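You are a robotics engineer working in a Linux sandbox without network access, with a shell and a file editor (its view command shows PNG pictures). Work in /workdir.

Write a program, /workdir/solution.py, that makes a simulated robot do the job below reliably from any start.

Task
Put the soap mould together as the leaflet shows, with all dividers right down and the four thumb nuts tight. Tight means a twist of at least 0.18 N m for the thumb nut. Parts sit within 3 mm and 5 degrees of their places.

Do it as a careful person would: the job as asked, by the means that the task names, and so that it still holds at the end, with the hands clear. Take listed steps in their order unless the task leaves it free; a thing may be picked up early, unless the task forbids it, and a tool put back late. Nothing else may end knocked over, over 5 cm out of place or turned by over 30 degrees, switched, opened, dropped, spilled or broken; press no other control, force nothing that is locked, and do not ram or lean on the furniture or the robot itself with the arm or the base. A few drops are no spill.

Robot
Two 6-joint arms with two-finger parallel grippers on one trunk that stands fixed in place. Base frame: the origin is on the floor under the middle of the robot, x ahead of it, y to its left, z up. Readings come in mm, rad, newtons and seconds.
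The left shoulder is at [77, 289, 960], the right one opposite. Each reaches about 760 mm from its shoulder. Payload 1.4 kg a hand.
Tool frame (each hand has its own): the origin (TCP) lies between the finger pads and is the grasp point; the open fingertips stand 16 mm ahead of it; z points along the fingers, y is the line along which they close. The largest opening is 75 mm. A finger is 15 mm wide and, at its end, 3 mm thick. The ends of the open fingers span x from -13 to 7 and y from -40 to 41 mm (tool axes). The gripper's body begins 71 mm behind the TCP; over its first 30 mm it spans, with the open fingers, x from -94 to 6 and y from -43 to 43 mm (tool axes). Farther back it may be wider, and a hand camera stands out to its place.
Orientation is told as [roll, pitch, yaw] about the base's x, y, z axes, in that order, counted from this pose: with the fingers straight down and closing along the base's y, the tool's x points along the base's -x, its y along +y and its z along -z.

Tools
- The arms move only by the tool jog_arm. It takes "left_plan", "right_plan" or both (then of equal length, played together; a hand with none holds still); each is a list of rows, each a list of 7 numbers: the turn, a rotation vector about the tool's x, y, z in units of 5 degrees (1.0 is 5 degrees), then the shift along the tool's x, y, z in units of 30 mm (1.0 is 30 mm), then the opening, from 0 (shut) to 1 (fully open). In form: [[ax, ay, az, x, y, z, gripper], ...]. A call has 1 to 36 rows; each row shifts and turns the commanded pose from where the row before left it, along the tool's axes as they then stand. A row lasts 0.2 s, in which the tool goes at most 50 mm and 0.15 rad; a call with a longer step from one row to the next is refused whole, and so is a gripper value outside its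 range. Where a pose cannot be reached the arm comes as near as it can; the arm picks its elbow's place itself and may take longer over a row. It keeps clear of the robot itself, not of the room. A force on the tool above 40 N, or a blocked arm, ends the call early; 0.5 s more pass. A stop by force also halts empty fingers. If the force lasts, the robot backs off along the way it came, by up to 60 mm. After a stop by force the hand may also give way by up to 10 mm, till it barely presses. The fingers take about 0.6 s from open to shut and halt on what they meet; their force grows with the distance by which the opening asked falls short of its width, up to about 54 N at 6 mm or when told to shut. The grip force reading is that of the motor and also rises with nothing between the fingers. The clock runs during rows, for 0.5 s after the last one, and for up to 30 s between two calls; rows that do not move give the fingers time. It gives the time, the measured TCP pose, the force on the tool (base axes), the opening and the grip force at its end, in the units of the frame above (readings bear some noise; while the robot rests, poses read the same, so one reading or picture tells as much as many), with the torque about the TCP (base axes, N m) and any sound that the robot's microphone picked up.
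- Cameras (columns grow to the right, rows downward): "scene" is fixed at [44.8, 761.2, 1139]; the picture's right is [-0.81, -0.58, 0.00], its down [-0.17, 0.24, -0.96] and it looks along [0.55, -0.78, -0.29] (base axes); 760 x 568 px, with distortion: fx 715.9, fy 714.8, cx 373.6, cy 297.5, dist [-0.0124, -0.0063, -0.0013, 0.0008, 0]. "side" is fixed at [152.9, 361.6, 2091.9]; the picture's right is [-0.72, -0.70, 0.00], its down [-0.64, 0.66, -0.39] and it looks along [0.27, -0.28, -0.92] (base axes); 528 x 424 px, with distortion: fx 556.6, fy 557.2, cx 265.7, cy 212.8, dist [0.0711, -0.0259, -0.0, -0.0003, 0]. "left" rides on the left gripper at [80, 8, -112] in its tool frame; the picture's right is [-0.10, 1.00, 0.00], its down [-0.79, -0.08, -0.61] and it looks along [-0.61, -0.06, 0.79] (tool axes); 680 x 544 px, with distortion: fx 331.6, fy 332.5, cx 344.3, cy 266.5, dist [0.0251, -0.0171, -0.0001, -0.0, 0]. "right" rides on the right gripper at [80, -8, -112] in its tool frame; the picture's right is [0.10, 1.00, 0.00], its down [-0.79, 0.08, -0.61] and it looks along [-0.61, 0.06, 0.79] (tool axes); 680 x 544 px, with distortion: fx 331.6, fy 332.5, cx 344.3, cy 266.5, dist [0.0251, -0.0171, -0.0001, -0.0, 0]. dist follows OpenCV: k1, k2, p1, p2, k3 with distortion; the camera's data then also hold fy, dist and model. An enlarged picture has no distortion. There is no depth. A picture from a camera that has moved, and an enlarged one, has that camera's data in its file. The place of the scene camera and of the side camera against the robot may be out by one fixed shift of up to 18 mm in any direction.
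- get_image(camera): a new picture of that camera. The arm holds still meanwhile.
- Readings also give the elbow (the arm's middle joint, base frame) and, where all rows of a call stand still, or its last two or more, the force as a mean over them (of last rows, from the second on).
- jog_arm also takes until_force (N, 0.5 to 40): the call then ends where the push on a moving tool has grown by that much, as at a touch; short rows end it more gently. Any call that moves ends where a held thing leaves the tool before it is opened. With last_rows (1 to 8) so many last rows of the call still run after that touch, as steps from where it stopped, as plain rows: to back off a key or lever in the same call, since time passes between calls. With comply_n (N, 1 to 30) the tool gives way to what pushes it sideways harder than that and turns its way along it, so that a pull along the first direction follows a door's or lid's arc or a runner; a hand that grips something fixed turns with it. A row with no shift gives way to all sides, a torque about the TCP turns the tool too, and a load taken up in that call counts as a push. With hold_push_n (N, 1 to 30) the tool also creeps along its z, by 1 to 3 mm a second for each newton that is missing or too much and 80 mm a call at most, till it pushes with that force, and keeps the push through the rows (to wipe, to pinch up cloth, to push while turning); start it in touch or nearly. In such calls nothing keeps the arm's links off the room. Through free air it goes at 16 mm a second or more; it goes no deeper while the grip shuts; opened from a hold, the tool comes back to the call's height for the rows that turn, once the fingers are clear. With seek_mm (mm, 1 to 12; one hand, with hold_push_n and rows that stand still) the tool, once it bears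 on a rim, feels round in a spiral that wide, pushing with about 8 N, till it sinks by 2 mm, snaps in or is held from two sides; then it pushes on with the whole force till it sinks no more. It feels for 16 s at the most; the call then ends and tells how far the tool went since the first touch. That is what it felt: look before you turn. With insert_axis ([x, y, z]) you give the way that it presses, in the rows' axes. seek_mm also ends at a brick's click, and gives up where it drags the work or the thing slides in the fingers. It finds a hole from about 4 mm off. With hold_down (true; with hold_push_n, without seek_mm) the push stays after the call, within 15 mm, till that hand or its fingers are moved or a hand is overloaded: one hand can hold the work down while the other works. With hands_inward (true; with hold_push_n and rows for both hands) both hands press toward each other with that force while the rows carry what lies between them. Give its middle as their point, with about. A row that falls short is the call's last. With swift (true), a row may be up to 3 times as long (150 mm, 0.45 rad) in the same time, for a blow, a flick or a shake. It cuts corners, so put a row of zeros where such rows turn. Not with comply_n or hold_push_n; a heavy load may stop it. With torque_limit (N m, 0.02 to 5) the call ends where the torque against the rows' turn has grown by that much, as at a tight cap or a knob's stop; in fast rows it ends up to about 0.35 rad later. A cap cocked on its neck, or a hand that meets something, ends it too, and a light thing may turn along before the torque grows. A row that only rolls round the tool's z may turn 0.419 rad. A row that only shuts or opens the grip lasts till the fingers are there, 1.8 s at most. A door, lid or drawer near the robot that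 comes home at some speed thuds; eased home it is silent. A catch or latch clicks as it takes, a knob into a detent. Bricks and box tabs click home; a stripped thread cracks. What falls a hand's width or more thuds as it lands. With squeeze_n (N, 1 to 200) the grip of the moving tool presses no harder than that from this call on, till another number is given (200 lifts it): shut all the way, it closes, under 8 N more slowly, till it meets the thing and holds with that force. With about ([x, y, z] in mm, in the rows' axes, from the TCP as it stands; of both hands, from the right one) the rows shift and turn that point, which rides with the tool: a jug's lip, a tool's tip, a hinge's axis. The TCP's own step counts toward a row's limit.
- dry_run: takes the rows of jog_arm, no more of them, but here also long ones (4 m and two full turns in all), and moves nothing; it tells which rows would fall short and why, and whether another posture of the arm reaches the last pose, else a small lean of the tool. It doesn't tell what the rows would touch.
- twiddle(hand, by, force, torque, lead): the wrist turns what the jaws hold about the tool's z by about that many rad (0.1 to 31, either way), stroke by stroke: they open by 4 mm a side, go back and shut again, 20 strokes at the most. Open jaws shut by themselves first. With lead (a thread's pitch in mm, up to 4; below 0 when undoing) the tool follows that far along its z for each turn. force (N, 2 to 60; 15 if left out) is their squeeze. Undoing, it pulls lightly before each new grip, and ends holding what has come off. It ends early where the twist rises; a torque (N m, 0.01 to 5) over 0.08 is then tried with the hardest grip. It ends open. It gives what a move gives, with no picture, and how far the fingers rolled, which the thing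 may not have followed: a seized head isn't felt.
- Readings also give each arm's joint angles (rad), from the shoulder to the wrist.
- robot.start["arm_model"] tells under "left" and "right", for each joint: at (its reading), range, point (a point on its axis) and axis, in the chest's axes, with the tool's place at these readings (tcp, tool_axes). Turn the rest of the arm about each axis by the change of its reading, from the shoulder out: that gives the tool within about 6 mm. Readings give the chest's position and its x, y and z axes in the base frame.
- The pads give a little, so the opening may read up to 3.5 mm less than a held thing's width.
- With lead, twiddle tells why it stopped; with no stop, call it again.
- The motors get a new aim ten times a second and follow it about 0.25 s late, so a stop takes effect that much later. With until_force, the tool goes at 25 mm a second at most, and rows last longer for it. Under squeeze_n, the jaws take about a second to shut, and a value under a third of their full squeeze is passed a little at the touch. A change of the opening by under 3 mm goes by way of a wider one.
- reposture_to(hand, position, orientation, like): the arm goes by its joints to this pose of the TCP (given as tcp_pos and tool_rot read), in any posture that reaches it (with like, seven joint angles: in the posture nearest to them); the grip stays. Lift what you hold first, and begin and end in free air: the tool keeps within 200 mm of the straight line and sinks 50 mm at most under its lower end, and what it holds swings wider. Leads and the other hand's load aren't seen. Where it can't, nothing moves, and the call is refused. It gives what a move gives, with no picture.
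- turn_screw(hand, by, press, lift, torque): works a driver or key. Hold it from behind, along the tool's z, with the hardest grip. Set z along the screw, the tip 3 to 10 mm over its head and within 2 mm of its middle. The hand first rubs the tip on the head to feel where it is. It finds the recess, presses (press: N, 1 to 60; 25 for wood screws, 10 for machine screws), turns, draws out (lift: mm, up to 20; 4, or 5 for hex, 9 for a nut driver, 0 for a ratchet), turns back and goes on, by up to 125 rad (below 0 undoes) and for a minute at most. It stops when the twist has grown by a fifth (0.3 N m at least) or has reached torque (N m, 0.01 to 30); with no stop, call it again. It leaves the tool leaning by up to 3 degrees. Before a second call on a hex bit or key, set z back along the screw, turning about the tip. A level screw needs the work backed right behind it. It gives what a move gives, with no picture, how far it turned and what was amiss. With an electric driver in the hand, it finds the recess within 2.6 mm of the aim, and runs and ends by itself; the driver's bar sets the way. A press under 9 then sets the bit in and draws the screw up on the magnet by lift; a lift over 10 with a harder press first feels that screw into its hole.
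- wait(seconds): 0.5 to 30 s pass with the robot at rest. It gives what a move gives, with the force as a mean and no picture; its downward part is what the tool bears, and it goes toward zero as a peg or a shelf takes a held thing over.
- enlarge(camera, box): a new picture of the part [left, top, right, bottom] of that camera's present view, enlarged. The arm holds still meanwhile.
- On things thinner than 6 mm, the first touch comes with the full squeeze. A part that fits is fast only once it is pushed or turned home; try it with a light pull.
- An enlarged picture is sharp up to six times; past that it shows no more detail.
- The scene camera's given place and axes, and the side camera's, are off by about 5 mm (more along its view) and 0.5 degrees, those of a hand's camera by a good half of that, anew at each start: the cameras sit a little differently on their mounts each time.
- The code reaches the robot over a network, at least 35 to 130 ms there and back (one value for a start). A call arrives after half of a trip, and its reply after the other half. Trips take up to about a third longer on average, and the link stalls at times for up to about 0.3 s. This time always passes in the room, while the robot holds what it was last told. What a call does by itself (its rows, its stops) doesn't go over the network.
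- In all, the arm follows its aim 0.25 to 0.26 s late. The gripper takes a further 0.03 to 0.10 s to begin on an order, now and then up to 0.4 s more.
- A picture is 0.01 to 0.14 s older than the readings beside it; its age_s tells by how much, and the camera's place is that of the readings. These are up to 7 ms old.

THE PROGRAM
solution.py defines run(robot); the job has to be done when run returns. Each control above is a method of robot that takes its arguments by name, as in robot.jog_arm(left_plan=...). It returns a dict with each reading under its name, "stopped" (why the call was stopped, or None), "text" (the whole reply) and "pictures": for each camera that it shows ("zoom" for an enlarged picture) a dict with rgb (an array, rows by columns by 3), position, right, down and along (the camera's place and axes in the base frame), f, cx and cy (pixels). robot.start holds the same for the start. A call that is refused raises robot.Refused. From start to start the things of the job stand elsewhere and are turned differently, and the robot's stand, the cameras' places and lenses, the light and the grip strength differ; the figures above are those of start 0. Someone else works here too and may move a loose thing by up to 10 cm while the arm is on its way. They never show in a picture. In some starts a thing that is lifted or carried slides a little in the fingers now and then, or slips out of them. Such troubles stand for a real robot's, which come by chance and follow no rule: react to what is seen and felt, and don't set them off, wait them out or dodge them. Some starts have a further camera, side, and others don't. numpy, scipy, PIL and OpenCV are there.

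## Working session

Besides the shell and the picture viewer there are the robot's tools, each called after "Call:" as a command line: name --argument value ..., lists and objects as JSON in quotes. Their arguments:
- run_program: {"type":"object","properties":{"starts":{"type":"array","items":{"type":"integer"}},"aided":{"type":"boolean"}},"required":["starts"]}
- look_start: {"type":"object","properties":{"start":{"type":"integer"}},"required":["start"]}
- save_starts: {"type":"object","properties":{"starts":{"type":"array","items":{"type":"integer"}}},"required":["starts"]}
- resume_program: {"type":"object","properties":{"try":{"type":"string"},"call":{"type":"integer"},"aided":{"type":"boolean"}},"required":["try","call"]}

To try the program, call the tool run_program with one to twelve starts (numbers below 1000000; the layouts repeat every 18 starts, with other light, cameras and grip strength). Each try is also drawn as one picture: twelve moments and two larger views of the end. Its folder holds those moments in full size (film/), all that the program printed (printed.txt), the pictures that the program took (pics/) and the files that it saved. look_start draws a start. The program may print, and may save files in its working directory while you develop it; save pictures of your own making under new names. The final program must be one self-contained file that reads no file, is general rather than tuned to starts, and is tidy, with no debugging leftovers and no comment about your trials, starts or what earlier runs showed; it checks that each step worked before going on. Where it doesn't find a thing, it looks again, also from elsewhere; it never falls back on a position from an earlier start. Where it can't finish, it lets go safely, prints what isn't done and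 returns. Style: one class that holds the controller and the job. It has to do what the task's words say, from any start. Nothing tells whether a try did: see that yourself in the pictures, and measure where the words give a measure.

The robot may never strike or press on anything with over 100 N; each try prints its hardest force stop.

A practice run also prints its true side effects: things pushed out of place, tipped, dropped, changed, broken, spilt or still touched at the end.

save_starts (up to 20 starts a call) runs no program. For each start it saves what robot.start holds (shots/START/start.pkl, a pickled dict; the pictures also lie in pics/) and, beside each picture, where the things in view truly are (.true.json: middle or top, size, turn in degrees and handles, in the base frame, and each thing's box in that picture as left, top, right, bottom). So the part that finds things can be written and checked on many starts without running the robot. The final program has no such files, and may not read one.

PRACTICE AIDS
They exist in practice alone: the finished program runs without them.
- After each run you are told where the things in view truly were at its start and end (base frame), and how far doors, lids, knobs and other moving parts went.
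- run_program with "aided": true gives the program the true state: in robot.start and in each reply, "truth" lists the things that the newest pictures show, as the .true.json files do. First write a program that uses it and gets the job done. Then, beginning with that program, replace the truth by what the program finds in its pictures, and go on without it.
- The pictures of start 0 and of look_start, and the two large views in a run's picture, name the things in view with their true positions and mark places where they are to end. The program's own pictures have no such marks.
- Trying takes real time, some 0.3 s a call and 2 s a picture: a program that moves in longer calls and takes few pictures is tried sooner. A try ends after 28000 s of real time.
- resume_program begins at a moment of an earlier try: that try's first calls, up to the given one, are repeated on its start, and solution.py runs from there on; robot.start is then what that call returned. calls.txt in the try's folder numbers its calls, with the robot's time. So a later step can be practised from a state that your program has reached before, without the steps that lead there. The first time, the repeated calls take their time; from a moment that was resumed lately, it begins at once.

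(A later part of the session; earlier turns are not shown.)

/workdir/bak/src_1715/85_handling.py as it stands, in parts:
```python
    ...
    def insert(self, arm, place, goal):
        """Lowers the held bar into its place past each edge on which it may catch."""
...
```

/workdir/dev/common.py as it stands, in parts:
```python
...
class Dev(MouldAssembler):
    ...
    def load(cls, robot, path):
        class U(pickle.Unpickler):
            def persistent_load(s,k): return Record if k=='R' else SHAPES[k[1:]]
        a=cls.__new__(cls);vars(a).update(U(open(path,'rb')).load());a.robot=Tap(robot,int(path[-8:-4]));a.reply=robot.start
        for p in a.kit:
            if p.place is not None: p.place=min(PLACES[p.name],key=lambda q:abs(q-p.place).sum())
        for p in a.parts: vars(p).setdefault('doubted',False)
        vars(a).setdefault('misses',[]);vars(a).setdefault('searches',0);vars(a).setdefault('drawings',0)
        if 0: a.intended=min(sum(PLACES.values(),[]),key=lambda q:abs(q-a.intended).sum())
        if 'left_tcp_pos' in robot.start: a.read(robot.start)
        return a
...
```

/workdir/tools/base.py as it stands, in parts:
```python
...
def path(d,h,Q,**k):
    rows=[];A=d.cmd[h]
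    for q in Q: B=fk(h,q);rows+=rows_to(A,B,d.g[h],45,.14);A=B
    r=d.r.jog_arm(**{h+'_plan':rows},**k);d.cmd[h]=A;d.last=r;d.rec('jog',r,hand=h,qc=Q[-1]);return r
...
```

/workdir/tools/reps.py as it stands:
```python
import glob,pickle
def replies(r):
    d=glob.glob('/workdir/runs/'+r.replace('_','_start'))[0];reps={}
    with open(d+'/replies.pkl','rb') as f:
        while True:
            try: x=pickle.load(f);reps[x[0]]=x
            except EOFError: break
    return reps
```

Call:
run_program --starts '[0,5,13,15]'

```text
start 0: the program ran to its end; ended at 141 s after 58 calls; force stops 0; side effects: none; picture: runs/026_start0/film.png
truly, at the start (base frame, mm): mould base middle [584.0, 27.0, 779.0], turned -89.0 degrees; mould end middle [721.0, -286.0, 765.0], turned -136.0 degrees; mould side middle [650.0, 323.0, 766.0], turned -89.0 degrees; short divider middle [451.0, 265.0, 774.0], turned -89.0 degrees; mould end middle [585.0, -238.0, 766.0], turned -78.0 degrees; mould side middle [590.0, 322.0, 766.0], turned -89.0 degrees; short divider middle [457.0, -215.0, 774.0], turned -89.0 degrees; long divider middle [530.0, 321.0, 774.0], turned -89.0 degrees; thumb nut middle [527.0, -179.0, 755.0], turned -89.0 degrees; thumb nut middle [501.0, -227.0, 755.0], turned -116.0 degrees; thumb nut middle [527.0, -391.0, 755.0], turned 137.0 degrees; thumb nut middle [576.0, -446.0, 748.0], turned -110.0 degrees; mould kit board middle [554.0, 26.0, 752.0], turned -89.0 degrees
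truly, at the end (base frame, mm): mould base middle [584.0, 38.0, 779.0], turned -90.0 degrees; mould end middle [725.0, -279.0, 765.0], turned -141.0 degrees; mould side middle [652.0, 333.0, 766.0], turned -90.0 degrees; short divider middle [452.0, 275.0, 774.0], turned -90.0 degrees; mould end middle [584.0, -227.0, 766.0], turned -78.0 degrees; mould side middle [592.0, 333.0, 766.0], turned -90.0 degrees; short divider middle [456.0, -204.0, 774.0], turned -90.0 degrees; long divider middle [532.0, 333.0, 774.0], turned -90.0 degrees; thumb nut middle [526.0, -168.0, 755.0], turned -89.0 degrees; thumb nut middle [500.0, -216.0, 755.0], turned -116.0 degrees; thumb nut middle [526.0, -380.0, 755.0], turned 137.0 degrees; thumb nut middle [576.0, -446.0, 748.0], turned -110.0 degrees; mould kit board middle [554.0, 38.0, 752.0], turned -90.0 degrees
calls 58

start 5: the program ran to its end; ended at 117 s after 49 calls; force stops 0; side effects: none; picture: runs/026_start5/film.png
truly, at the start (base frame, mm): mould base middle [516.0, 29.0, 779.0], turned 84.0 degrees; mould end middle [630.0, -357.0, 766.0], turned -96.0 degrees; mould side middle [606.0, 323.0, 766.0], turned -90.0 degrees; short divider middle [406.0, 268.0, 774.0], turned -90.0 degrees; mould end middle [571.0, -323.0, 766.0], turned 87.0 degrees; mould side middle [546.0, 323.0, 766.0], turned -90.0 degrees; short divider middle [406.0, -212.0, 774.0], turned -90.0 degrees; long divider middle [486.0, 323.0, 774.0], turned -90.0 degrees; thumb nut middle [546.0, -174.0, 755.0], turned -126.0 degrees; thumb nut middle [476.0, -237.0, 755.0], turned -90.0 degrees; thumb nut middle [436.0, -304.0, 755.0], turned 37.0 degrees; thumb nut middle [500.0, -388.0, 755.0], turned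 -18.0 degrees; mould kit board middle [506.0, 28.0, 752.0], turned -90.0 degrees
truly, at the end (base frame, mm): mould base middle [525.0, 30.0, 779.0], turned 83.0 degrees; mould end middle [632.0, -358.0, 766.0], turned -97.0 degrees; mould side middle [621.0, 322.0, 766.0], turned -91.0 degrees; short divider middle [420.0, 270.0, 774.0], turned -91.0 degrees; mould end middle [574.0, -323.0, 766.0], turned 86.0 degrees; mould side middle [561.0, 323.0, 766.0], turned -91.0 degrees; short divider middle [411.0, -209.0, 774.0], turned -91.0 degrees; long divider middle [501.0, 324.0, 774.0], turned -91.0 degrees; thumb nut middle [551.0, -174.0, 755.0], turned -127.0 degrees; thumb nut middle [480.0, -236.0, 755.0], turned -91.0 degrees; thumb nut middle [439.0, -302.0, 755.0], turned 37.0 degrees; thumb nut middle [502.0, -387.0, 755.0], turned -19.0 degrees; mould kit board middle [515.0, 29.0, 752.0], turned -91.0 degrees
calls 49

start 13: the program ran to its end; ended at 115 s after 44 calls; force stops 0; side effects: none; picture: runs/026_start13/film.png
truly, at the start (base frame, mm): mould base middle [584.0, 6.0, 779.0], turned -89.0 degrees; mould end middle [704.0, -343.0, 766.0], turned -54.0 degrees; mould side middle [504.0, 305.0, 766.0], turned -88.0 degrees; short divider middle [449.0, 243.0, 774.0], turned -89.0 degrees; mould end middle [423.0, -222.0, 766.0], turned 86.0 degrees; mould side middle [588.0, 301.0, 766.0], turned -89.0 degrees; short divider middle [459.0, -237.0, 774.0], turned -89.0 degrees; long divider middle [528.0, 300.0, 774.0], turned -89.0 degrees; thumb nut middle [495.0, -218.0, 755.0], turned -121.0 degrees; thumb nut middle [553.0, -263.0, 755.0], turned 128.0 degrees; thumb nut middle [506.0, -371.0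, 755.0], turned -163.0 degrees; thumb nut middle [602.0, -416.0, 755.0], turned 178.0 degrees; mould kit board middle [554.0, 5.0, 752.0], turned -89.0 degrees
truly, at the end (base frame, mm): mould base middle [581.0, 7.0, 779.0], turned -88.0 degrees; mould end middle [704.0, -340.0, 766.0], turned -54.0 degrees; mould side middle [472.0, 305.0, 752.0], turned -87.0 degrees; short divider middle [443.0, 243.0, 774.0], turned -88.0 degrees; mould end middle [421.0, -223.0, 766.0], turned 87.0 degrees; mould side middle [581.0, 303.0, 766.0], turned -88.0 degrees; short divider middle [458.0, -237.0, 774.0], turned -88.0 degrees; long divider middle [521.0, 301.0, 774.0], turned -88.0 degrees; thumb nut middle [493.0, -218.0, 755.0], turned -120.0 degrees; thumb nut middle [552.0, -261.0, 755.0], turned 129.0 degrees; thumb nut middle [506.0, -370.0, 755.0], turned -163.0 degrees; thumb nut middle [603.0, -414.0, 755.0], turned 179.0 degrees; mould kit board middle [550.0, 7.0, 752.0], turned -88.0 degrees
calls 44

start 15: the program ran to its end; ended at 119 s after 45 calls; force stops 0; side effects: none; picture: runs/026_start15/film.png
truly, at the start (base frame, mm): mould base middle [574.0, 87.0, 779.0], turned -90.0 degrees; mould end middle [629.0, -308.0, 766.0], turned 93.0 degrees; mould side middle [708.0, 438.0, 760.0], turned -88.0 degrees; short divider middle [444.0, 326.0, 774.0], turned -90.0 degrees; mould end middle [476.0, -361.0, 765.0], turned -89.0 degrees; mould side middle [584.0, 382.0, 766.0], turned -90.0 degrees; short divider middle [444.0, -154.0, 774.0], turned -90.0 degrees; long divider middle [524.0, 381.0, 774.0], turned -90.0 degrees; thumb nut middle [514.0, -119.0, 755.0], turned -90.0 degrees; thumb nut middle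 [533.0, -177.0, 755.0], turned -109.0 degrees; thumb nut middle [514.0, -239.0, 755.0], turned -90.0 degrees; thumb nut middle [521.0, -362.0, 752.0], turned -5.0 degrees; mould kit board middle [544.0, 86.0, 752.0], turned -90.0 degrees
truly, at the end (base frame, mm): mould base middle [562.0, 87.0, 779.0], turned -89.0 degrees; mould end middle [627.0, -306.0, 766.0], turned 95.0 degrees; mould side middle [708.0, 438.0, 760.0], turned -88.0 degrees; short divider middle [426.0, 324.0, 774.0], turned -89.0 degrees; mould end middle [475.0, -363.0, 765.0], turned -88.0 degrees; mould side middle [565.0, 382.0, 766.0], turned -89.0 degrees; short divider middle [438.0, -156.0, 774.0], turned -89.0 degrees; long divider middle [505.0, 381.0, 774.0], turned -89.0 degrees; thumb nut middle [508.0, -119.0, 755.0], turned -88.0 degrees; thumb nut middle [528.0, -177.0, 755.0], turned -107.0 degrees; thumb nut middle [511.0, -239.0, 755.0], turned -88.0 degrees; thumb nut middle [521.0, -362.0, 752.0], turned -5.0 degrees; mould kit board middle [532.0, 87.0, 752.0], turned -89.0 degrees
calls 45
```

```bash
cd /workdir; for s in 0 5 13 15; do echo == $s; grep -E "slide|surveyed|again|by |gripped|^q|SETB" runs/026_start$s/log.txt | cut -c1-120; done; grep -B3 -A12 "by 3" runs/026_start13/log.txt | cut -c1-150;  grep -A8 "saved slid" runs/026_start13/log.txt | cut -c1-120
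```

```text
== 0
12 saved surveyed
by 95.4249544393814
19 57.5 slide 5.1 3.6 [-0.23 -5.09  2.96 -0.03 -0.   -0.  ] [15.1, -0.1, -4.2]
20 59.7 slide 9.5 5.4 [-0.26 -9.5   1.66 -0.04 -0.    0.  ] [16.1, 1.4, -4.9]
21 61.7 slide 17.9 6.5 [ -0.19 -17.91  -1.26  -0.03  -0.    -0.  ] [15.5, 0.0, -3.4]
22 63.7 slide 27.7 7.4 [ -0.26 -27.75  -2.83  -0.02  -0.    -0.  ] [14.1, 1.1, -1.3]
23 65.9 slide 49.0 6.6 [ -2.53 -49.06  -2.75   0.03  -0.    -0.  ] [14.0, -1.0, 0.1]
24 69.5 slide 58.9 7.6 [ -2.62 -58.93  -3.72  -0.02  -0.01  -0.  ] [14.6, -2.3, -1.7]
25 71.7 slide 80.5 6.7 [ -2.48 -80.58  -3.19   0.02  -0.01  -0.01] [12.3, -1.4, -0.6]
26 74.9 slide 95.9 6.8 [ -3.73 -95.89  -2.62   0.    -0.02  -0.  ] [12.5, -0.7, -1.6]
32 83.5 surveyed [493.33  15.31 746.01] -82.98701798444537
again 0 back -74.95026385623824
45 113.1 slide 4.5 3.7 [-0.49 -4.46  1.75 -0.05 -0.   -0.  ] [-12.7, -0.2, 0.8]
46 115.1 slide 5.8 5.9 [-0.52 -5.8   1.85 -0.05 -0.   -0.  ] [-15.9, -0.5, 2.5]
47 117.1 slide 25.0 5.5 [ -3.17 -24.99   0.39   0.01  -0.02  -0.  ] [-12.4, -0.6, 0.4]
48 120.1 slide 32.5 6.7 [ -3.61 -32.46   0.14  -0.03  -0.02  -0.  ] [-17.7, -0.8, 0.3]
49 122.1 slide 48.2 6.8 [ -4.89 -48.24  -1.78   0.    -0.02  -0.  ] [-17.5, -1.1, 3.2]
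50 125.1 slide 60.9 7.3 [ -5.47 -60.87  -2.96  -0.01  -0.02  -0.  ] [-18.9, -0.7, 3.0]
51 127.9 slide 73.3 7.8 [ -5.84 -73.26  -4.12  -0.01  -0.02  -0.  ] [-20.3, -0.9, 3.6]
52 130.7 slide 99.2 6.3 [ -4.96 -99.16  -5.82   0.04  -0.02  -0.  ] [-19.8, -1.9, 2.5]
58 139.9 surveyed [547.81  28.12 745.92] -90.57490697415933
== 5
12 saved surveyed
by 55.26981017501362
19 54.5 slide 4.9 3.7 [-0.97  4.88  1.    0.04 -0.01 -0.  ] [12.3, 0.4, -3.8]
20 56.5 slide 9.6 5.4 [-0.38  9.61 -0.63  0.04 -0.01 -0.  ] [14.2, -0.3, -3.4]
21 58.5 slide 18.2 6.5 [-0.14 18.2  -2.76  0.03 -0.01 -0.  ] [11.8, -0.5, -2.5]
22 60.5 slide 35.2 6.3 [ 0.15 35.17 -3.64  0.    0.   -0.  ] [12.8, 0.2, -1.9]
23 63.1 slide 53.5 6.0 [ 3.25 53.47 -2.91 -0.    0.01  0.  ] [13.3, -1.5, -2.4]
24 64.9 slide 54.8 6.6 [ 3.31 54.82 -2.77  0.02  0.01  0.  ] [12.1, -2.3, -1.3]
25 66.3 slide 55.9 7.2 [ 3.61 55.86 -2.01  0.02  0.01  0.  ] [4.0, -2.4, 4.7]
31 75.2 surveyed [478.13  22.34 746.07] -86.52776491456574
again 0 back 0
38 95.1 slide 4.3 3.8 [-0.73 -4.29  0.58 -0.04  0.   -0.  ] [-11.9, 0.6, 1.4]
39 97.1 slide 6.0 5.9 [-0.78 -5.95  0.55 -0.05  0.   -0.  ] [-12.8, 0.2, 5.1]
40 99.2 slide 12.6 7.3 [ -1.85 -12.56  -0.4   -0.03  -0.    -0.  ] [-13.4, 1.1, 3.9]
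41 101.2 slide 41.9 5.3 [ -3.51 -41.88  -2.39   0.06  -0.01  -0.01] [-16.4, -0.2, 0.0]
42 105.6 slide 44.5 7.3 [ -3.32 -44.52  -1.21  -0.04  -0.    -0.01] [-19.2, 0.8, 2.8]
43 107.6 slide 67.7 6.1 [ -2.55 -67.69  -2.91   0.04  -0.01  -0.  ] [-17.9, 0.7, 0.7]
49 116.4 surveyed [515.31  23.57 745.96] -91.55951776165655
== 13
12 saved surveyed
by 33.6064977466807
19 62.0 slide 4.5 3.7 [ 0.1  -4.47  0.49 -0.04 -0.01 -0.  ] [15.8, -0.1, -3.1]
20 64.0 slide 7.1 5.7 [ 0.12 -7.11 -0.34 -0.05 -0.01  0.  ] [15.1, 0.8, -4.2]
21 66.0 slide 12.5 7.3 [ -0.18 -12.53  -1.7   -0.04  -0.01  -0.  ] [14.6, 1.3, -2.4]
22 68.1 slide 41.3 5.4 [ -1.63 -41.33  -2.2    0.05   0.    -0.  ] [11.2, -1.1, -2.7]
28 76.8 surveyed [527.17  -4.17 746.02] -86.70495916110487
again 0 back 0
35 98.9 slide 5.7 3.5 [-0.66  5.69 -0.7   0.04  0.   -0.  ] [-15.4, -0.2, 0.5]
36 100.9 slide 7.2 5.7 [-0.09  7.19 -0.68  0.06  0.01 -0.  ] [-18.3, -1.1, 1.7]
37 102.9 slide 13.3 7.2 [ 0.84 13.28 -1.83  0.04  0.01  0.01] [-17.4, -1.1, 3.1]
38 104.9 slide 37.4 6.0 [ 1.58 37.28 -4.24 -0.03  0.    0.  ] [-19.5, -0.1, 1.8]
44 113.9 surveyed [545.59  -3.3  745.94] -89.28350025656654
== 15
12 saved surveyed
by 20.785560509922107
21 68.5 slide 4.8 3.7 [ 0.18  4.76 -2.08  0.04 -0.01  0.  ] [13.5, 1.5, -2.1]
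22 70.4 slide 7.9 5.6 [ 0.22  7.86 -2.54  0.05 -0.01 -0.  ] [15.0, 1.3, -3.2]
23 72.4 slide 13.0 7.2 [ 0.16 13.03 -4.07  0.04 -0.01 -0.  ] [15.5, 0.5, -2.0]
24 74.2 slide 34.6 5.8 [ 2.77 34.61  1.23 -0.04  0.02 -0.  ] [4.5, -1.1, 1.8]
30 82.8 surveyed [510.28  80.36 746.03] -87.66478240617266
again 0 back 0
37 104.4 slide 4.8 3.7 [-0.    4.82  2.    0.05 -0.   -0.  ] [-18.2, -0.8, 0.3]
38 106.4 slide 12.2 5.0 [ 0.28 12.17  1.54  0.04  0.   -0.  ] [-16.9, -0.3, 1.6]
39 108.3 slide 23.4 5.2 [ 0.52 23.42 -0.54  0.01  0.    0.  ] [-17.4, -0.6, 1.8]
45 118.2 surveyed [521.02  83.82 745.97] -89.14023213823049
   nut True [ 593.1 -423.7  753.3] [ 1.6  0.3 -0. ] 0 
   nut True [ 487.9 -224.   754.4] [ 0.2  0.3 -0. ] 0 
12 saved surveyed
by 33.6064977466807
13 47.0   go r 9 [ 4  0  1 -4  3 -1] [  28 -104   73  -71   -7 -221] [ 0.8  0.2 -0.4]
14 52.6   go l 24 [  1   2 -10   4   0  -2] [ 183  364 -276 -109   15 -748] [ 1.8 -0.8  1.7]
15 52.6 look left ba 0.89/64
16 55.0   go l 6 [ 3  3 -8  9  1  1] [ 2  6  4 -8  0 -1] [-0.1 -1.2  0.7]
17 57.5   go l 8 [ 0  1  2 -1 -1  0] [  1  11  12 -21   0   0] [-0.5 -0.  -0.8]
19 62.0   go l 13 [ 2 -1  4 44  0  3] [  2 -32  59 -29   0   2] [-11.8   0.3   0.2]
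19 62.0 slide 4.5 3.7 [ 0.1  -4.47  0.49 -0.04 -0.01 -0.  ] [15.8, -0.1, -3.1]
20 64.0   go l 6 [ 4 -5 13 42  1  4] [ 1 -5 10  7  0  1] [-13.4  -0.2  -0. ]
20 64.0 slide 7.1 5.7 [ 0.12 -7.11 -0.34 -0.05 -0.01  0.  ] [15.1, 0.8, -4.2]
21 66.0   go l 6 [ 2 -1 11 31  0 -1] [ 1 -4  8  8  0  1] [-10.6   0.   -1.6]
21 66.0 slide 12.5 7.3 [ -0.18 -12.53  -1.7   -0.04  -0.01  -0.  ] [14.6, 1.3, -2.4]
22 68.1   go l 6 [ -6   7  -4 -54   4  -6] [ 1 -5 13  3  0  0] [13.2  1.8 -3.2]
28 saved slid
   board True [527.2  -4.2 746. ] [ -0.1  -0.  -86.7] 0 
   base True [557.   -2.4 761.5] [ -0.   -0.  -86.7] 0 
   end True [ 689.9 -346.7  765.1] [  4.   -3.2 127.2] 6 
   end True [ 404.4 -235.4  766.4] [179.6  -0.2  88.6] 6 
   side True [550.3 292.5 765.5] [-179.    -0.   -86.8] 6 
   side True [466.  293.7 765.9] [-0.6 -0.  94.4] 6 
   long divider True [489.7 289.1 774.2] [ -0.9  -0.1 -86.8] 6 
   short divider True [413.6 229.7 774.4] [ -0.    0.  -86.7] 6 
--
44 saved slid
   board True [545.6  -3.3 745.9] [ -0.1  -0.  -89.3] 0 
   base True [575.5  -2.9 761.5] [ -0.   -0.  -89.3] 0 
   end True [ 692.  -351.5  765.5] [  4.7  -3.4 124.8] 6 
   end True [ 412.5 -228.9  766.3] [179.6  -0.1  86.1] 6 
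   side True [582.1 292.  765.4] [-179.1   -0.   -89.3] 6 
   side True [504.  298.2 764.9] [ 0.  -0.2 91.4] 6 
   long divider True [520.9 291.4 774.1] [ -1.9  -0.1 -89.3] 6 
   short divider True [442.7 235.4 774.3] [ -0.    0.  -89.3] 6 
```

```bash
cd /workdir; grep -v "saved" runs/024_start67/log.txt | awk '$1>=136 && $1<=215' | cut -c1-170 | head -70
```

```text
136 317.8   go l 7 [ -1  -5  28 -26   8   0] [  0   6  10 -16   0   0] [-0.4  1.9 -5.3]
136 317.8 lowered [-5 -5] [0. 0. 0.] [[-2.3, -0.8, 0.4], [-2.3, -0.5, 2.1]]
138 317.8 look left si 0.99/49 ba 0.97/161
138 317.8 look right si 0.93/127 ba 0.95/174
138 317.8 seen [[-1.8, -0.7, 0.9], [-1.8, -0.6, 2.5]] [ -8.41   0.01 -10.44   0.01   0.04   0.  ]
139 320.3   go l 6 [  0  13  21 -28  10   0] [ 0  3  4 -8  0  0] [ -0.9   1.6 -12.2]
139 320.3 lowered [-12 -12] [0. 0. 0.] [[-2.0, -0.5, -1.6], [-1.9, -0.5, 0.6]]
141 323.4   go l 6 [-3 -4 -9  9 -2  0] [ -4 -11 -24  35   0  -4] [1.2 0.9 4.6]
142 323.4 look left ba 0.99/191
142 323.4 seen [[-1.9, -0.9, -1.3], [-1.9, -0.7, 0.7]] [-1.71 -1.22 -0.3  -0.    0.01 -0.  ]
142 323.4 SETBACK the side cannot be reached
143 331.1   go l 5 [ -1 -11 -13  15   0   0] [  0   2 -45  43   0   0] [0.6 0.2 8.8]
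144 337.0   go l 25 [-1 -6 16 -8  4 -2] [ 157 -412  349  -46  123 -795] [-0.7  1.6 -2.4]
144 337.0   go r 20 [ 6  5 -1  2 -7  3] [  95  -61 -259  601  284  336] [-1.5  2.9 -1.1]
145 337.0 look left ba 0.95/328
146 337.0 look right ba 0.89/286
147 340.8   go l 10 [ -7  -9  17 -10  -2   0] [ -38    2  108 -138  -28  197] [-0.8  2.8 -1.7]
147 340.8   go r 10 [ 3  2 -2  0  1  2] [ -35    5  102 -135  -31  199] [0.1 1.1 0.1]
148 340.8 look left ba 0.96/275
149 340.8 look right ba 0.93/294 nu 0.71/22
150 346.1   go l 16 [-1 -9  2  4  5  2] [-263   26 -115   83   -1 -355] [-2.   0.7  2.5]
150 346.1   go r 15 [ 2  4 -5  3 -7  0] [-289   33 -137   97    1 -394] [ 0.9  1.7 -0.2]
151 346.1 look left ba 0.77/62
152 346.1 look right ba 0.77/42
153 349.2   go l 8 [-3 -3 13  6  2  7] [-41 -38  73  98  -4  94] [-4.4 -0.7 -1.5]
153 349.2   go r 8 [ 2  5 -7  2  0  4] [-40 -34  71  97  -8  93] [1.5 0.2 0.2]
154 349.2 look left ba 0.90/120
155 349.2 look right ba 0.81/56 nu 0.70/23
155 349.2 racks side [0.01 0.01 0.03 0.03]
155 349.2 trials side 0.735355 [492.5 302.5] [0.81 0.91]
155 349.2 found side 0.91
155 349.2 SETBACK the side cannot be reached
156 363.9   go l 16 [ 4 -3 -4 -9  4  3] [356  12 -87 -52  41   5] [ 1.8 -1.9  2. ]
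156 363.9   go r 16 [  6   0  -1   3 -10 -19] [358  15 -95 -54  41   4] [-2.   1.9  0.2]
157 363.9 look left ba 0.96/327
158 363.9 look right ba 0.90/282 nu 0.71/23
159 368.0   go l 10 [ -5  -6  21 -16  -2   3] [ -36    3  102 -138  -27  199] [-0.6  1.9 -3.5]
159 368.0   go r 10 [ 2 -1 -4  4 -3  3] [ -35    4  102 -134  -32  191] [-0.5  1.2  1.5]
160 368.0 look left ba 0.95/275
161 368.0 look right ba 0.94/292 nu 0.72/22
162 373.3   go l 15 [-3 -7 -1  3  4 -3] [-292   30 -127   90   -1 -394] [-1.3  1.7  2.4]
162 373.3   go r 16 [ 3 -1  3 -1  2 -3] [-260   29 -124   89   -1 -354] [-0.1  0.7 -0.3]
163 373.3 look left ba 0.78/63
164 373.3 look right ba 0.77/41
165 376.5   go l 8 [-5 -5 16  5 -1  1] [-42 -38  73  97  -4  92] [-4.8 -0.5 -1.7]
165 376.5   go r 8 [ 5  2 -5  5  2  3] [-40 -36  74  96  -5  92] [0.3 0.8 0.9]
166 376.5 look left ba 0.91/120
167 376.5 look right ba 0.82/56 nu 0.70/23
167 376.5 racks side [0.01 0.01 0.03 0.03]
167 376.5 trials side 0.7309707 [492.5 302.5] [0.82 0.92]
167 376.5 found side 0.92
167 376.5 SETBACK the side cannot be reached
168 390.4   go l 16 [ 4 -3 -5 -6  7  1] [355  11 -86 -53  40   3] [ 1.7 -1.4  2.5]
168 390.4   go r 16 [  5   0   0   2  -9 -22] [359  13 -94 -53  42   3] [-1.8  1.3 -0.1]
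169 390.4 look left ba 0.95/327
170 390.4 look right ba 0.90/281 nu 0.72/23
171 394.6   go l 10 [-5 -5 16 -9  1  2] [ -36    2  101 -137  -26  199] [-0.6  2.5 -2.6]
171 394.6   go r 10 [ 5  2 -2 -1  2  2] [ -36    4  103 -134  -32  191] [-0.   1.5 -0. ]
172 394.6 look left ba 0.96/275
173 394.6 look right ba 0.94/292 nu 0.71/22
174 399.7   go l 15 [  1  -5  -1   5 -12   0] [-292   30 -129   93    1 -394] [-0.8 -2.7  1.8]
174 399.7   go r 15 [ 6 -5 11 -6 -9 -1] [-288   33 -137   96    1 -394] [-0.3  3.7 -1.3]
175 399.7 look left ba 0.80/57
176 399.7 look right ba 0.78/41
177 402.8   go l 8 [-6  2  8 10  1  4] [-40 -37  73  98  -9  93] [-4.3  0.1 -1.4]
177 402.8   go r 8 [ 4  0 -3 -1  1  1] [-39 -37  76  95  -9  93] [1.  0.5 0.5]
178 402.8 look left ba 0.89/120
179 402.8 look right ba 0.82/56 nu 0.70/23
179 402.8 racks side [0.01 0.01 0.03 0.03]
179 402.8 trials side 0.73446995 [490.  302.5] [0.82 0.92]
```

```bash
cd /workdir; grep -v "saved" runs/024_start67/log.txt | awk '$1>=95 && $1<=127' | cut -c1-170 | head -60; cat tools/rep.py | head -40; cat tools/t55.py
```

```text
98 237.5   go l 22 [ 2  2 -5  7 -1  2] [ 377 -220  -88  258  150 -521] [-0.8 -0.4  0.7]
98 237.5   go r 17 [  2  -5  11  -4 -10  -2] [ 370  135 -191   18   54  242] [-2.5  1.  -1.2]
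99 237.5 look left ba 0.97/376
100 237.5 look right ba 0.92/333 nu 0.74/24
101 241.3   go l 10 [ -1  -7  14 -10  -2   7] [ -37    4  101 -133  -29  199] [-0.9  0.5 -1.3]
101 241.3   go r 10 [ 1  0 -3  2 -4  3] [ -37    2  107 -137  -32  197] [-0.2  1.2  0.9]
102 241.3 look left ba 0.97/323
103 241.3 look right ba 0.96/350 nu 0.71/22
104 246.6   go l 15 [ -1  -5  -1   0 -11   0] [-291   30 -130   92   -1 -392] [ 0.  -1.4  1.8]
104 246.6   go r 16 [ 6  7 -6  3  2 -1] [-260   29 -124   88   -2 -353] [ 1.3  1.6 -0.6]
105 246.6 look left ba 0.86/92
106 246.6 look right ba 0.79/48
107 249.7   go l 8 [-2  0  6 -1  0  6] [-41 -37  73  97  -9  93] [-1.  -0.  -1.3]
107 249.7   go r 8 [-3 -3  0  0 -3 -5] [-39 -34  71  97  -5  93] [-0.4 -0.4  0.7]
108 249.7 look left ba 0.91/144
109 249.7 look right ba 0.81/56 nu 0.72/23
109 249.7 racks side [-0.08 -0.09]
109 249.7 trials side 0.73078376 [480.  297.5] [0.55 0.56]
109 249.7 trials side 0.72557694 [490.  302.5] [0.81 0.91]
109 249.7 found side 0.91
109 249.7 plan side left True 4.3 3.2 [-56.  -0.  -7.] 0.20943951023931956
110 260.6   go r 9 [ 1  1 -2  3 -1 -9] [  29 -108   73  -71   -9 -222] [-0.1  0.1  0.3]
111 265.9   go l 22 [ 3 -4 -1 -1 -7  6] [  16  399 -293 -199  -98  449] [ 1.9 -2.3  3.1]
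112 265.9 look left 
113 268.4   go l 7 [ 3  1 -3  2 -2  0] [  6  15  -4 -15  -1   5] [ 0.4 -2.1  0.3]
114 270.9   go l 8 [-3 -1  2  6 -1 -1] [  5  19  -6 -14   0   4] [-2.   0.8 -0.3]
118 275.0 gripped 15.3 [ 0.91 -0.33  0.03 -0.   -0.    0.  ]
119 278.4   go l 13 [ 4 -2  0 -1  5 -1] [ 34 -47  16  14  87  17] [ 0.6 -1.1  1. ]
120 282.3   go l 15 [ -4   3 -14   4  34  -3] [-53  49 -98  51  -9 -54] [0.4 8.  0.3]
123 286.9   go l 6 [-1  0 -5  1  1  0] [  0   0 -36  36   0   0] [0.7 1.1 1.3]
124 290.8   go l 14 [ 1 -4 -6 -7 -5  9] [259  14  40   2 -50 283] [ 3.  -2.1  4. ]
125 295.7   go r 20 [  5   3   1 -13  -4   1] [ 247  184   82 -588 -233 -110] [-0.1  3.3  0.3]
127 295.7 look left si 0.92/52 ba 0.97/160 SLID [ 0  0 -5  0  0  0]
127 295.7 look right si 0.67/142 ba 0.97/215 SLID [ 0  0 -5  0  0  0]
127 295.7 seen [[-1.6, 3.7, 49.7], [-1.1, 4.4, 65.6]] [ -2.41  -0.22 -10.47   0.01   0.04  -0.  ]
# offline access to a dev run: states and pictures by call number
import sys,os;sys.path.insert(0,'/workdir/tools')
from off import *
import core
_src=open('/workdir/dev/common.py').read().replace("open('log.txt','w')","sys.stdout")
exec(_src)
def rundir(r): return r if '/' in r else glob.glob('/workdir/runs/'+r.replace('_','_start'))[0]
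_maps={}
def picture(r,n):
    d=rundir(r)
    if d not in _maps:
        calls=[int(l.split()[0]) for l in open(d+'/calls.txt') if 'enlarge' in l]
        fs=sorted(glob.glob(d+'/pics/*zoom.png'),key=lambda f:int(os.path.basename(f).split('_')[0]))
        _maps[d]=dict(zip(calls[-len(fs):],fs))
    return pic(_maps[d][n])
class Quiet(Dev):
    def note(self,*a): pass
    def save(self,*a): pass
def load(r,n,cls=Quiet):
    return cls.load(Record(start={'time_s':0},Refused=KeyError),rundir(r)+'/state%04d.pkl'%n)
def states(r): return sorted(int(f[-8:-4]) for f in glob.glob(rundir(r)+'/state*.pkl'))
def reading_camera(p):
    return frame(p['position'],Rotation.from_matrix(np.array([p['right'],p['down'],p['along']]).T).as_matrix())
def whose(a,p):
    return min(a.arms,key=lambda arm:np.linalg.norm(a.pose(arm.camera)[:3,3]-p['position']))
from reps import replies
_R={}
def at(r,n,cls=Quiet):
    """the last saved state before call n, with the readings brought up to n"""
    if r not in _R: _R[r]=replies(r)
    s=[x for x in states(r) if x<n][-1];a=load(r,s,cls)
    for k in range(s+1,n+1):
        if 'left_tcp_pos' in _R[r][k][3]: a.read(_R[r][k][3])
    return a
def view_at(a,r,n):
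    p=picture(r,n);return a.new_view(a.left if _R[r][n][2]['camera']=='left' else a.right,p)
def confirms(r):
    """call numbers of the pictures from the hover before a pick"""
    out=[];armed=None
    for l in open(rundir(r)+'/log.txt'):
import sys;sys.path.insert(0,'/workdir/tools')
from rep import *
import time
a=load(sys.argv[1],int(sys.argv[2]));kind,place=a.next_place();parts=[p for p in a.kit if p.name==kind and not p.done and p.known]
t=time.time();take=a.plan(parts,place);print(time.time()-t,take.arm.name,take.direct,take.cost,np.degrees(np.arccos(-take.hold[2,2])))
st=a.stopover(take,a.spots(take.part),a.endings(take.part,place));print(st,(st[1]@take.hold).round(2))
```

```bash
cd /workdir; grep -v "saved" runs/024_start67/log.txt | awk '$1>=84 && $1<=98' | cut -c1-170 | head -60; python3 - <<'EOF'
import sys;sys.path.insert(0,'/workdir/tools')
from reps import replies
import numpy as np
R=replies('024_67')
for n in range(86,98):
    x=R[n]
    if 'left_tcp_pos' in x[3]: print(n,x[1],x[3]['left_tcp_pos'],x[3]['left_tool_rot'],x[3]['left_gripper_width'],x[3]['left_force'],x[3]['stopped'])
EOF
```

```text
84 196.3 look right en 0.57/166 ba 0.92/306
84 196.3 seen [[0.4, -1.1, 0.6], [0.4, -1.4, 0.1]] [ 0.37 -1.24  0.38 -0.   -0.    0.  ]
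84 196.3 plan side left True 3.1 3.2 [18.  0.  7.] -0.20943951023931956
85 207.4   go r 34 [ -2   6 -12   8  -1  -7] [-687 -446  251  373 -396 -565] [ 0.7 -0.9  1.7]
87 216.1   go l 27 [-4 -3  0 -1  1 -5] [ -46  142   62 -227  251 1291] [0.4 2.1 1.4]
88 216.1 look left sh 0.66/58
89 218.8   go l 7 [-3  0 -2 -6 -1  0] [  0  19  -5 -16   3   3] [1.8 1.6 0.7]
90 220.4   go l 4 [-3  0  0 -3 -2  0] [-2 -6 -1  7  0 -2] [0.6 1.  0.3]
91 222.7   go l 7 [ 0  6 -4  2 -1  2] [  2  16   1 -20   0   4] [ 0.1 -0.1 -1.5]
92 225.3   go l 9 [ 0 -3 -3  4  1 -8] [  8  31  -4 -27   1   7] [0.3 0.2 1.7]
93 226.8 gripped 11.3 [-0.06  0.57  1.34 -0.    0.   -0.01]
94 228.8   go l 6 [-1  3  0  1  0  0] [  0 -17 -10  27   0   0] [-0.8  0.1 -1.5]
94 228.8 SETBACK the side has slipped
98 237.5   go l 22 [ 2  2 -5  7 -1  2] [ 377 -220  -88  258  150 -521] [-0.8 -0.4  0.7]
98 237.5   go r 17 [  2  -5  11  -4 -10  -2] [ 370  135 -191   18   54  242] [-2.5  1.  -1.2]
86 jog_arm [490.0, 327.9, 820.8] [-0.183, 0.213, 1.579] 23.0 [-0.1, -0.6, 3.4] None
87 jog_arm [491.4, 328.2, 820.6] [-0.185, 0.213, 1.588] 23.0 [0.0, 0.0, 2.5] None
89 jog_arm [495.8, 329.3, 803.6] [-0.18, 0.206, 1.595] 23.0 [-8.2, -2.8, 0.7] None
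90 jog_arm [493.1, 332.4, 822.3] [-0.185, 0.204, 1.592] 23.0 [0.6, -2.3, -4.7] None
91 jog_arm [497.2, 330.8, 806.9] [-0.192, 0.204, 1.592] 23.0 [0.1, 0.9, 4.0] None
92 jog_arm [502.8, 323.0, 777.8] [-0.183, 0.209, 1.599] 23.0 [-7.9, -0.4, 2.0] None
93 jog_arm [502.8, 322.9, 778.3] [-0.185, 0.209, 1.597] 11.3 [-1.2, 0.6, 0.4] None
94 jog_arm [503.9, 322.9, 816.0] [-0.19, 0.208, 1.595] 0.0 [-0.7, 0.0, -4.2] None
95 jog_arm [503.4, 323.2, 815.7] [-0.188, 0.209, 1.597] 0.0 [-0.3, -0.3, -0.3] stopped in row 1 (left hand): the held thing left the tool; the commanded pose is now the measured one
96 reposture_to [503.4, 323.4, 815.7] [-0.188, 0.209, 1.597] 0.0 [-0.3, 0.3, 0.6] None
97 reposture_to [503.4, 323.4, 815.7] [-0.188, 0.209, 1.597] 0.0 [-0.7, 0.3, -0.4] None
```

```bash
cd /workdir; grep -n "cannot be reached" runs/024_start66/log.txt runs/024_start69/log.txt runs/024_start71/log.txt | head -4; grep -n "saved" runs/024_start66/log.txt | tail -14 | head -4;  grep -n "saved" runs/024_start69/log.txt | tail -14 | head -4; tail -16 runs/024_start66/log.txt | grep nut; tail -16 runs/024_start69/log.txt | grep nut; cat tools/t53.py
```

```text
runs/024_start66/log.txt:613:405 1377.9 SETBACK the nut cannot be reached
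runs/024_start66/log.txt:649:418 1397.2 SETBACK the nut cannot be reached
runs/024_start66/log.txt:684:430 1417.0 SETBACK the nut cannot be reached
runs/024_start66/log.txt:719:442 1437.1 SETBACK the nut cannot be reached
788:466 saved step
790:466 saved setback
823:478 saved step
825:478 saved setback
862:600 saved step
864:603 saved setback
897:615 saved step
899:618 saved setback
   nut True [480.6  96.3 809.4] [ 1.2 -0.2 86.5] 0 DONE
   nut True [316.9 106.4 811. ] [ 0.3 -0.4 86.5] 0 DONE
   nut True [ 465.9 -145.4  809.7] [ 1.5  0.  86.5] 0 DONE
   nut True [ 506.6 -474.9  750.4] [90.   0.   0.8] 0 
   nut True [541.1 173.2 809.3] [ -1.4  -0.1 -93.7] 0 DONE
   nut True [377.2 183.9 810.6] [ -1.4   0.1 -93.7] 0 DONE
   nut True [525.3 -68.4 809.6] [ -1.4   0.1 -93.7] 0 DONE
   nut True [ 512.8 -366.2  751.2] [91.3  0.1 -5. ] 0 
import sys;sys.path.insert(0,'/workdir/tools')
from rep import *
a=load(sys.argv[1],int(sys.argv[2]))
nut=[p for p in a.kit if p.name=='nut' and not p.done][0];kind,place=a.next_place()
T=a.pose(nut);print(T.round(2),a.floor(T[:3,3]),a.relative(nut,a.board)[:3,3])
holds=HOLDS['nut'];E=a.endings(nut,place)
for arm in a.arms:
    print(arm.name,'endings',np.isfinite(E[arm]).sum(),E[arm].min(),sorted(set(np.degrees(holds.families[np.isfinite(E[arm])]).round())))
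    tools=(T@holds.skewed)[:,0];c=a.reach(arm,tools,36);cloud=a.obstacles(arm,[nut],parked=True)
    for i in np.flatnonzero(np.isfinite(c)):
        op=a.opening_for(tools[i],25,cloud)
        if op or np.isfinite(E[arm][i]): print('  ',i,round(np.degrees(holds.families[i])),c[i].round(2),op,round(a.clearance(tools[i],37,cloud),1),E[arm][i].round(1),holds.upright[i],tools[i][:3,2].round(2),tools[i][:3,1].round(2))
```

```bash
cd /workdir; python3 tools/t53.py 024_66 466 | cut -c1-170| head -50;  python3 tools/t53.py 024_69 $(grep "saved step" runs/024_start69/log.txt | tail -1 | cut -d' ' -f1) | cut -c1-170| head -40
```

```text
[[   1.      0.      0.01  506.41]
 [   0.01   -0.     -1.   -474.55]
 [  -0.      1.     -0.    750.75]
 [   0.      0.      0.      1.  ]] [740.] [451.83  53.68   5.26]
[[   1.     -0.     -0.09  512.84]
 [  -0.09   -0.02   -1.   -366.15]
 [  -0.      1.     -0.02  751.24]
 [   0.      0.      0.      1.  ]] [740.] [448.39 -21.84   5.35]Traceback (most recent call last):
  File "/workdir/tools/t53.py", line 6, in <module>
    holds=HOLDS['nut'];E=a.endings(nut,place)
                         ~~~~~~~~~^^^^^^^^^^^
  File "/workdir/tools/core.py", line 1660, in endings
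    cloud = self.obstacles(arm, [part], parked=True)
  File "/workdir/tools/core.py", line 1308, in obstacles
    clouds.append(carry(self.room(), LEAFLET))
                        ~~~~~~~~~^^
  File "/workdir/tools/core.py", line 727, in room
    return self.pose(self.board) if self.home is None else self.home
                                    ^^^^^^^^^
AttributeError: 'Quiet' object has no attribute 'home'. Did you mean: 'shove'?
Traceback (most recent call last):
  File "/workdir/tools/t53.py", line 6, in <module>
    holds=HOLDS['nut'];E=a.endings(nut,place)
                         ~~~~~~~~~^^^^^^^^^^^
  File "/workdir/tools/core.py", line 1660, in endings
    cloud = self.obstacles(arm, [part], parked=True)
  File "/workdir/tools/core.py", line 1308, in obstacles
    clouds.append(carry(self.room(), LEAFLET))
                        ~~~~~~~~~^^
  File "/workdir/tools/core.py", line 727, in room
    return self.pose(self.board) if self.home is None else self.home
                                    ^^^^^^^^^
AttributeError: 'Quiet' object has no attribute 'home'. Did you mean: 'shove'?
```

```bash
cd /workdir; sed -i "s/vars(a).setdefault('misses',\[\]);/vars(a).setdefault('misses',[]);vars(a).setdefault('home',None);vars(a).setdefault('slides',0);/" dev/common.py; python3 tools/t53.py 024_66 466 | cut -c1-170| tail -n +5 | head -50;  python3 tools/t53.py 024_69 $(grep "saved step" runs/024_start69/log.txt | tail -1 | cut -d' ' -f1) | cut -c1-170| tail -n +5 | head -40; python3 - <<'EOF'
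import json,glob
for s in range(18):
    th={}
    for f in glob.glob(f'/workdir/shots/{s}/pics/*.true.json'):
        for t in json.load(open(f))['things']: th[(t['name'],tuple(t['centre']))]=t
    b=[t for t in th.values() if 'board' in t['name']][0]['centre']
    print(s,[(int(b[1]-t['centre'][1]),int(t['centre'][0]-b[0]),int(t['centre'][2]),int(t['tilt'])) for t in th.values() if t['name']=='thumb nut'])
EOF
```

```text
left endings 54 0.8144095864091097 [-45.0, -30.0, -15.0]
right endings 72 0.8144095864091097 [-30.0, -15.0, 0.0, 15.0]
left endings 72 0.7930724598088251 [-60.0, -45.0, -30.0, -15.0]
right endings 90 0.8144095864091097 [-45.0, -30.0, -15.0, 0.0, 15.0]
   345 -45 0.0 None -153.8 4.3 True [ 0.18  0.71 -0.68] [ 0.98 -0.09  0.17]
   369 -45 0.0 None -153.0 4.3 True [ 0.41  0.69 -0.6 ] [ 0.86 -0.09  0.5 ]
0 [(205, -27, 755, 0), (253, -53, 755, 0), (417, -27, 755, 0), (472, 22, 748, 0)]
1 [(190, -11, 755, 0), (265, -30, 755, 0), (325, -30, 755, 0), (391, 116, 755, 0)]
2 [(218, -69, 755, 0), (314, -7, 755, 0), (330, -55, 755, 0), (414, 84, 755, 0)]
3 [(204, -33, 755, 0), (254, -37, 755, 0), (324, -34, 755, 0), (355, -89, 755, 0)]
4 [(174, -54, 755, 0), (249, -47, 755, 0), (361, -75, 755, 0), (376, 13, 755, 0)]
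5 [(202, 40, 755, 0), (265, -30, 755, 0), (332, -70, 755, 0), (416, -6, 755, 0)]
6 [(205, -33, 755, 0), (319, -60, 755, 0), (339, -12, 755, 0), (505, 74, 748, 0)]
7 [(232, -18, 755, 0), (279, 2, 755, 0), (338, -2, 755, 0), (372, -72, 755, 0)]
8 [(179, 37, 755, 0), (265, -30, 755, 0), (341, -22, 755, 0), (385, -30, 755, 0)]
9 [(205, -67, 755, 0), (299, -8, 755, 0), (351, -40, 755, 0), (427, -32, 755, 0)]
10 [(199, -62, 755, 0), (273, -35, 755, 0), (326, -25, 755, 0), (346, -68, 755, 0)]
11 [(183, -55, 755, 0), (292, -45, 755, 0), (369, -70, 755, 0), (459, -19, 748, 0)]
12 [(186, -11, 755, 0), (265, -30, 755, 0), (336, 10, 755, 0), (452, 53, 752, 90)]
13 [(223, -59, 755, 0), (268, -1, 755, 0), (376, -48, 755, 0), (421, 48, 755, 0)]
14 [(180, -30, 755, 0), (281, -68, 755, 0), (320, -13, 755, 0), (438, -4, 751, 42)]
15 [(205, -30, 755, 0), (263, -11, 755, 0), (325, -30, 755, 0), (448, -23, 752, 90)]
16 [(206, -69, 755, 0), (265, -30, 755, 0), (325, -30, 755, 0), (364, -49, 755, 0)]
17 [(170, -55, 755, 0), (241, -46, 755, 0), (339, -73, 755, 0), (419, 1, 755, 0)]
```

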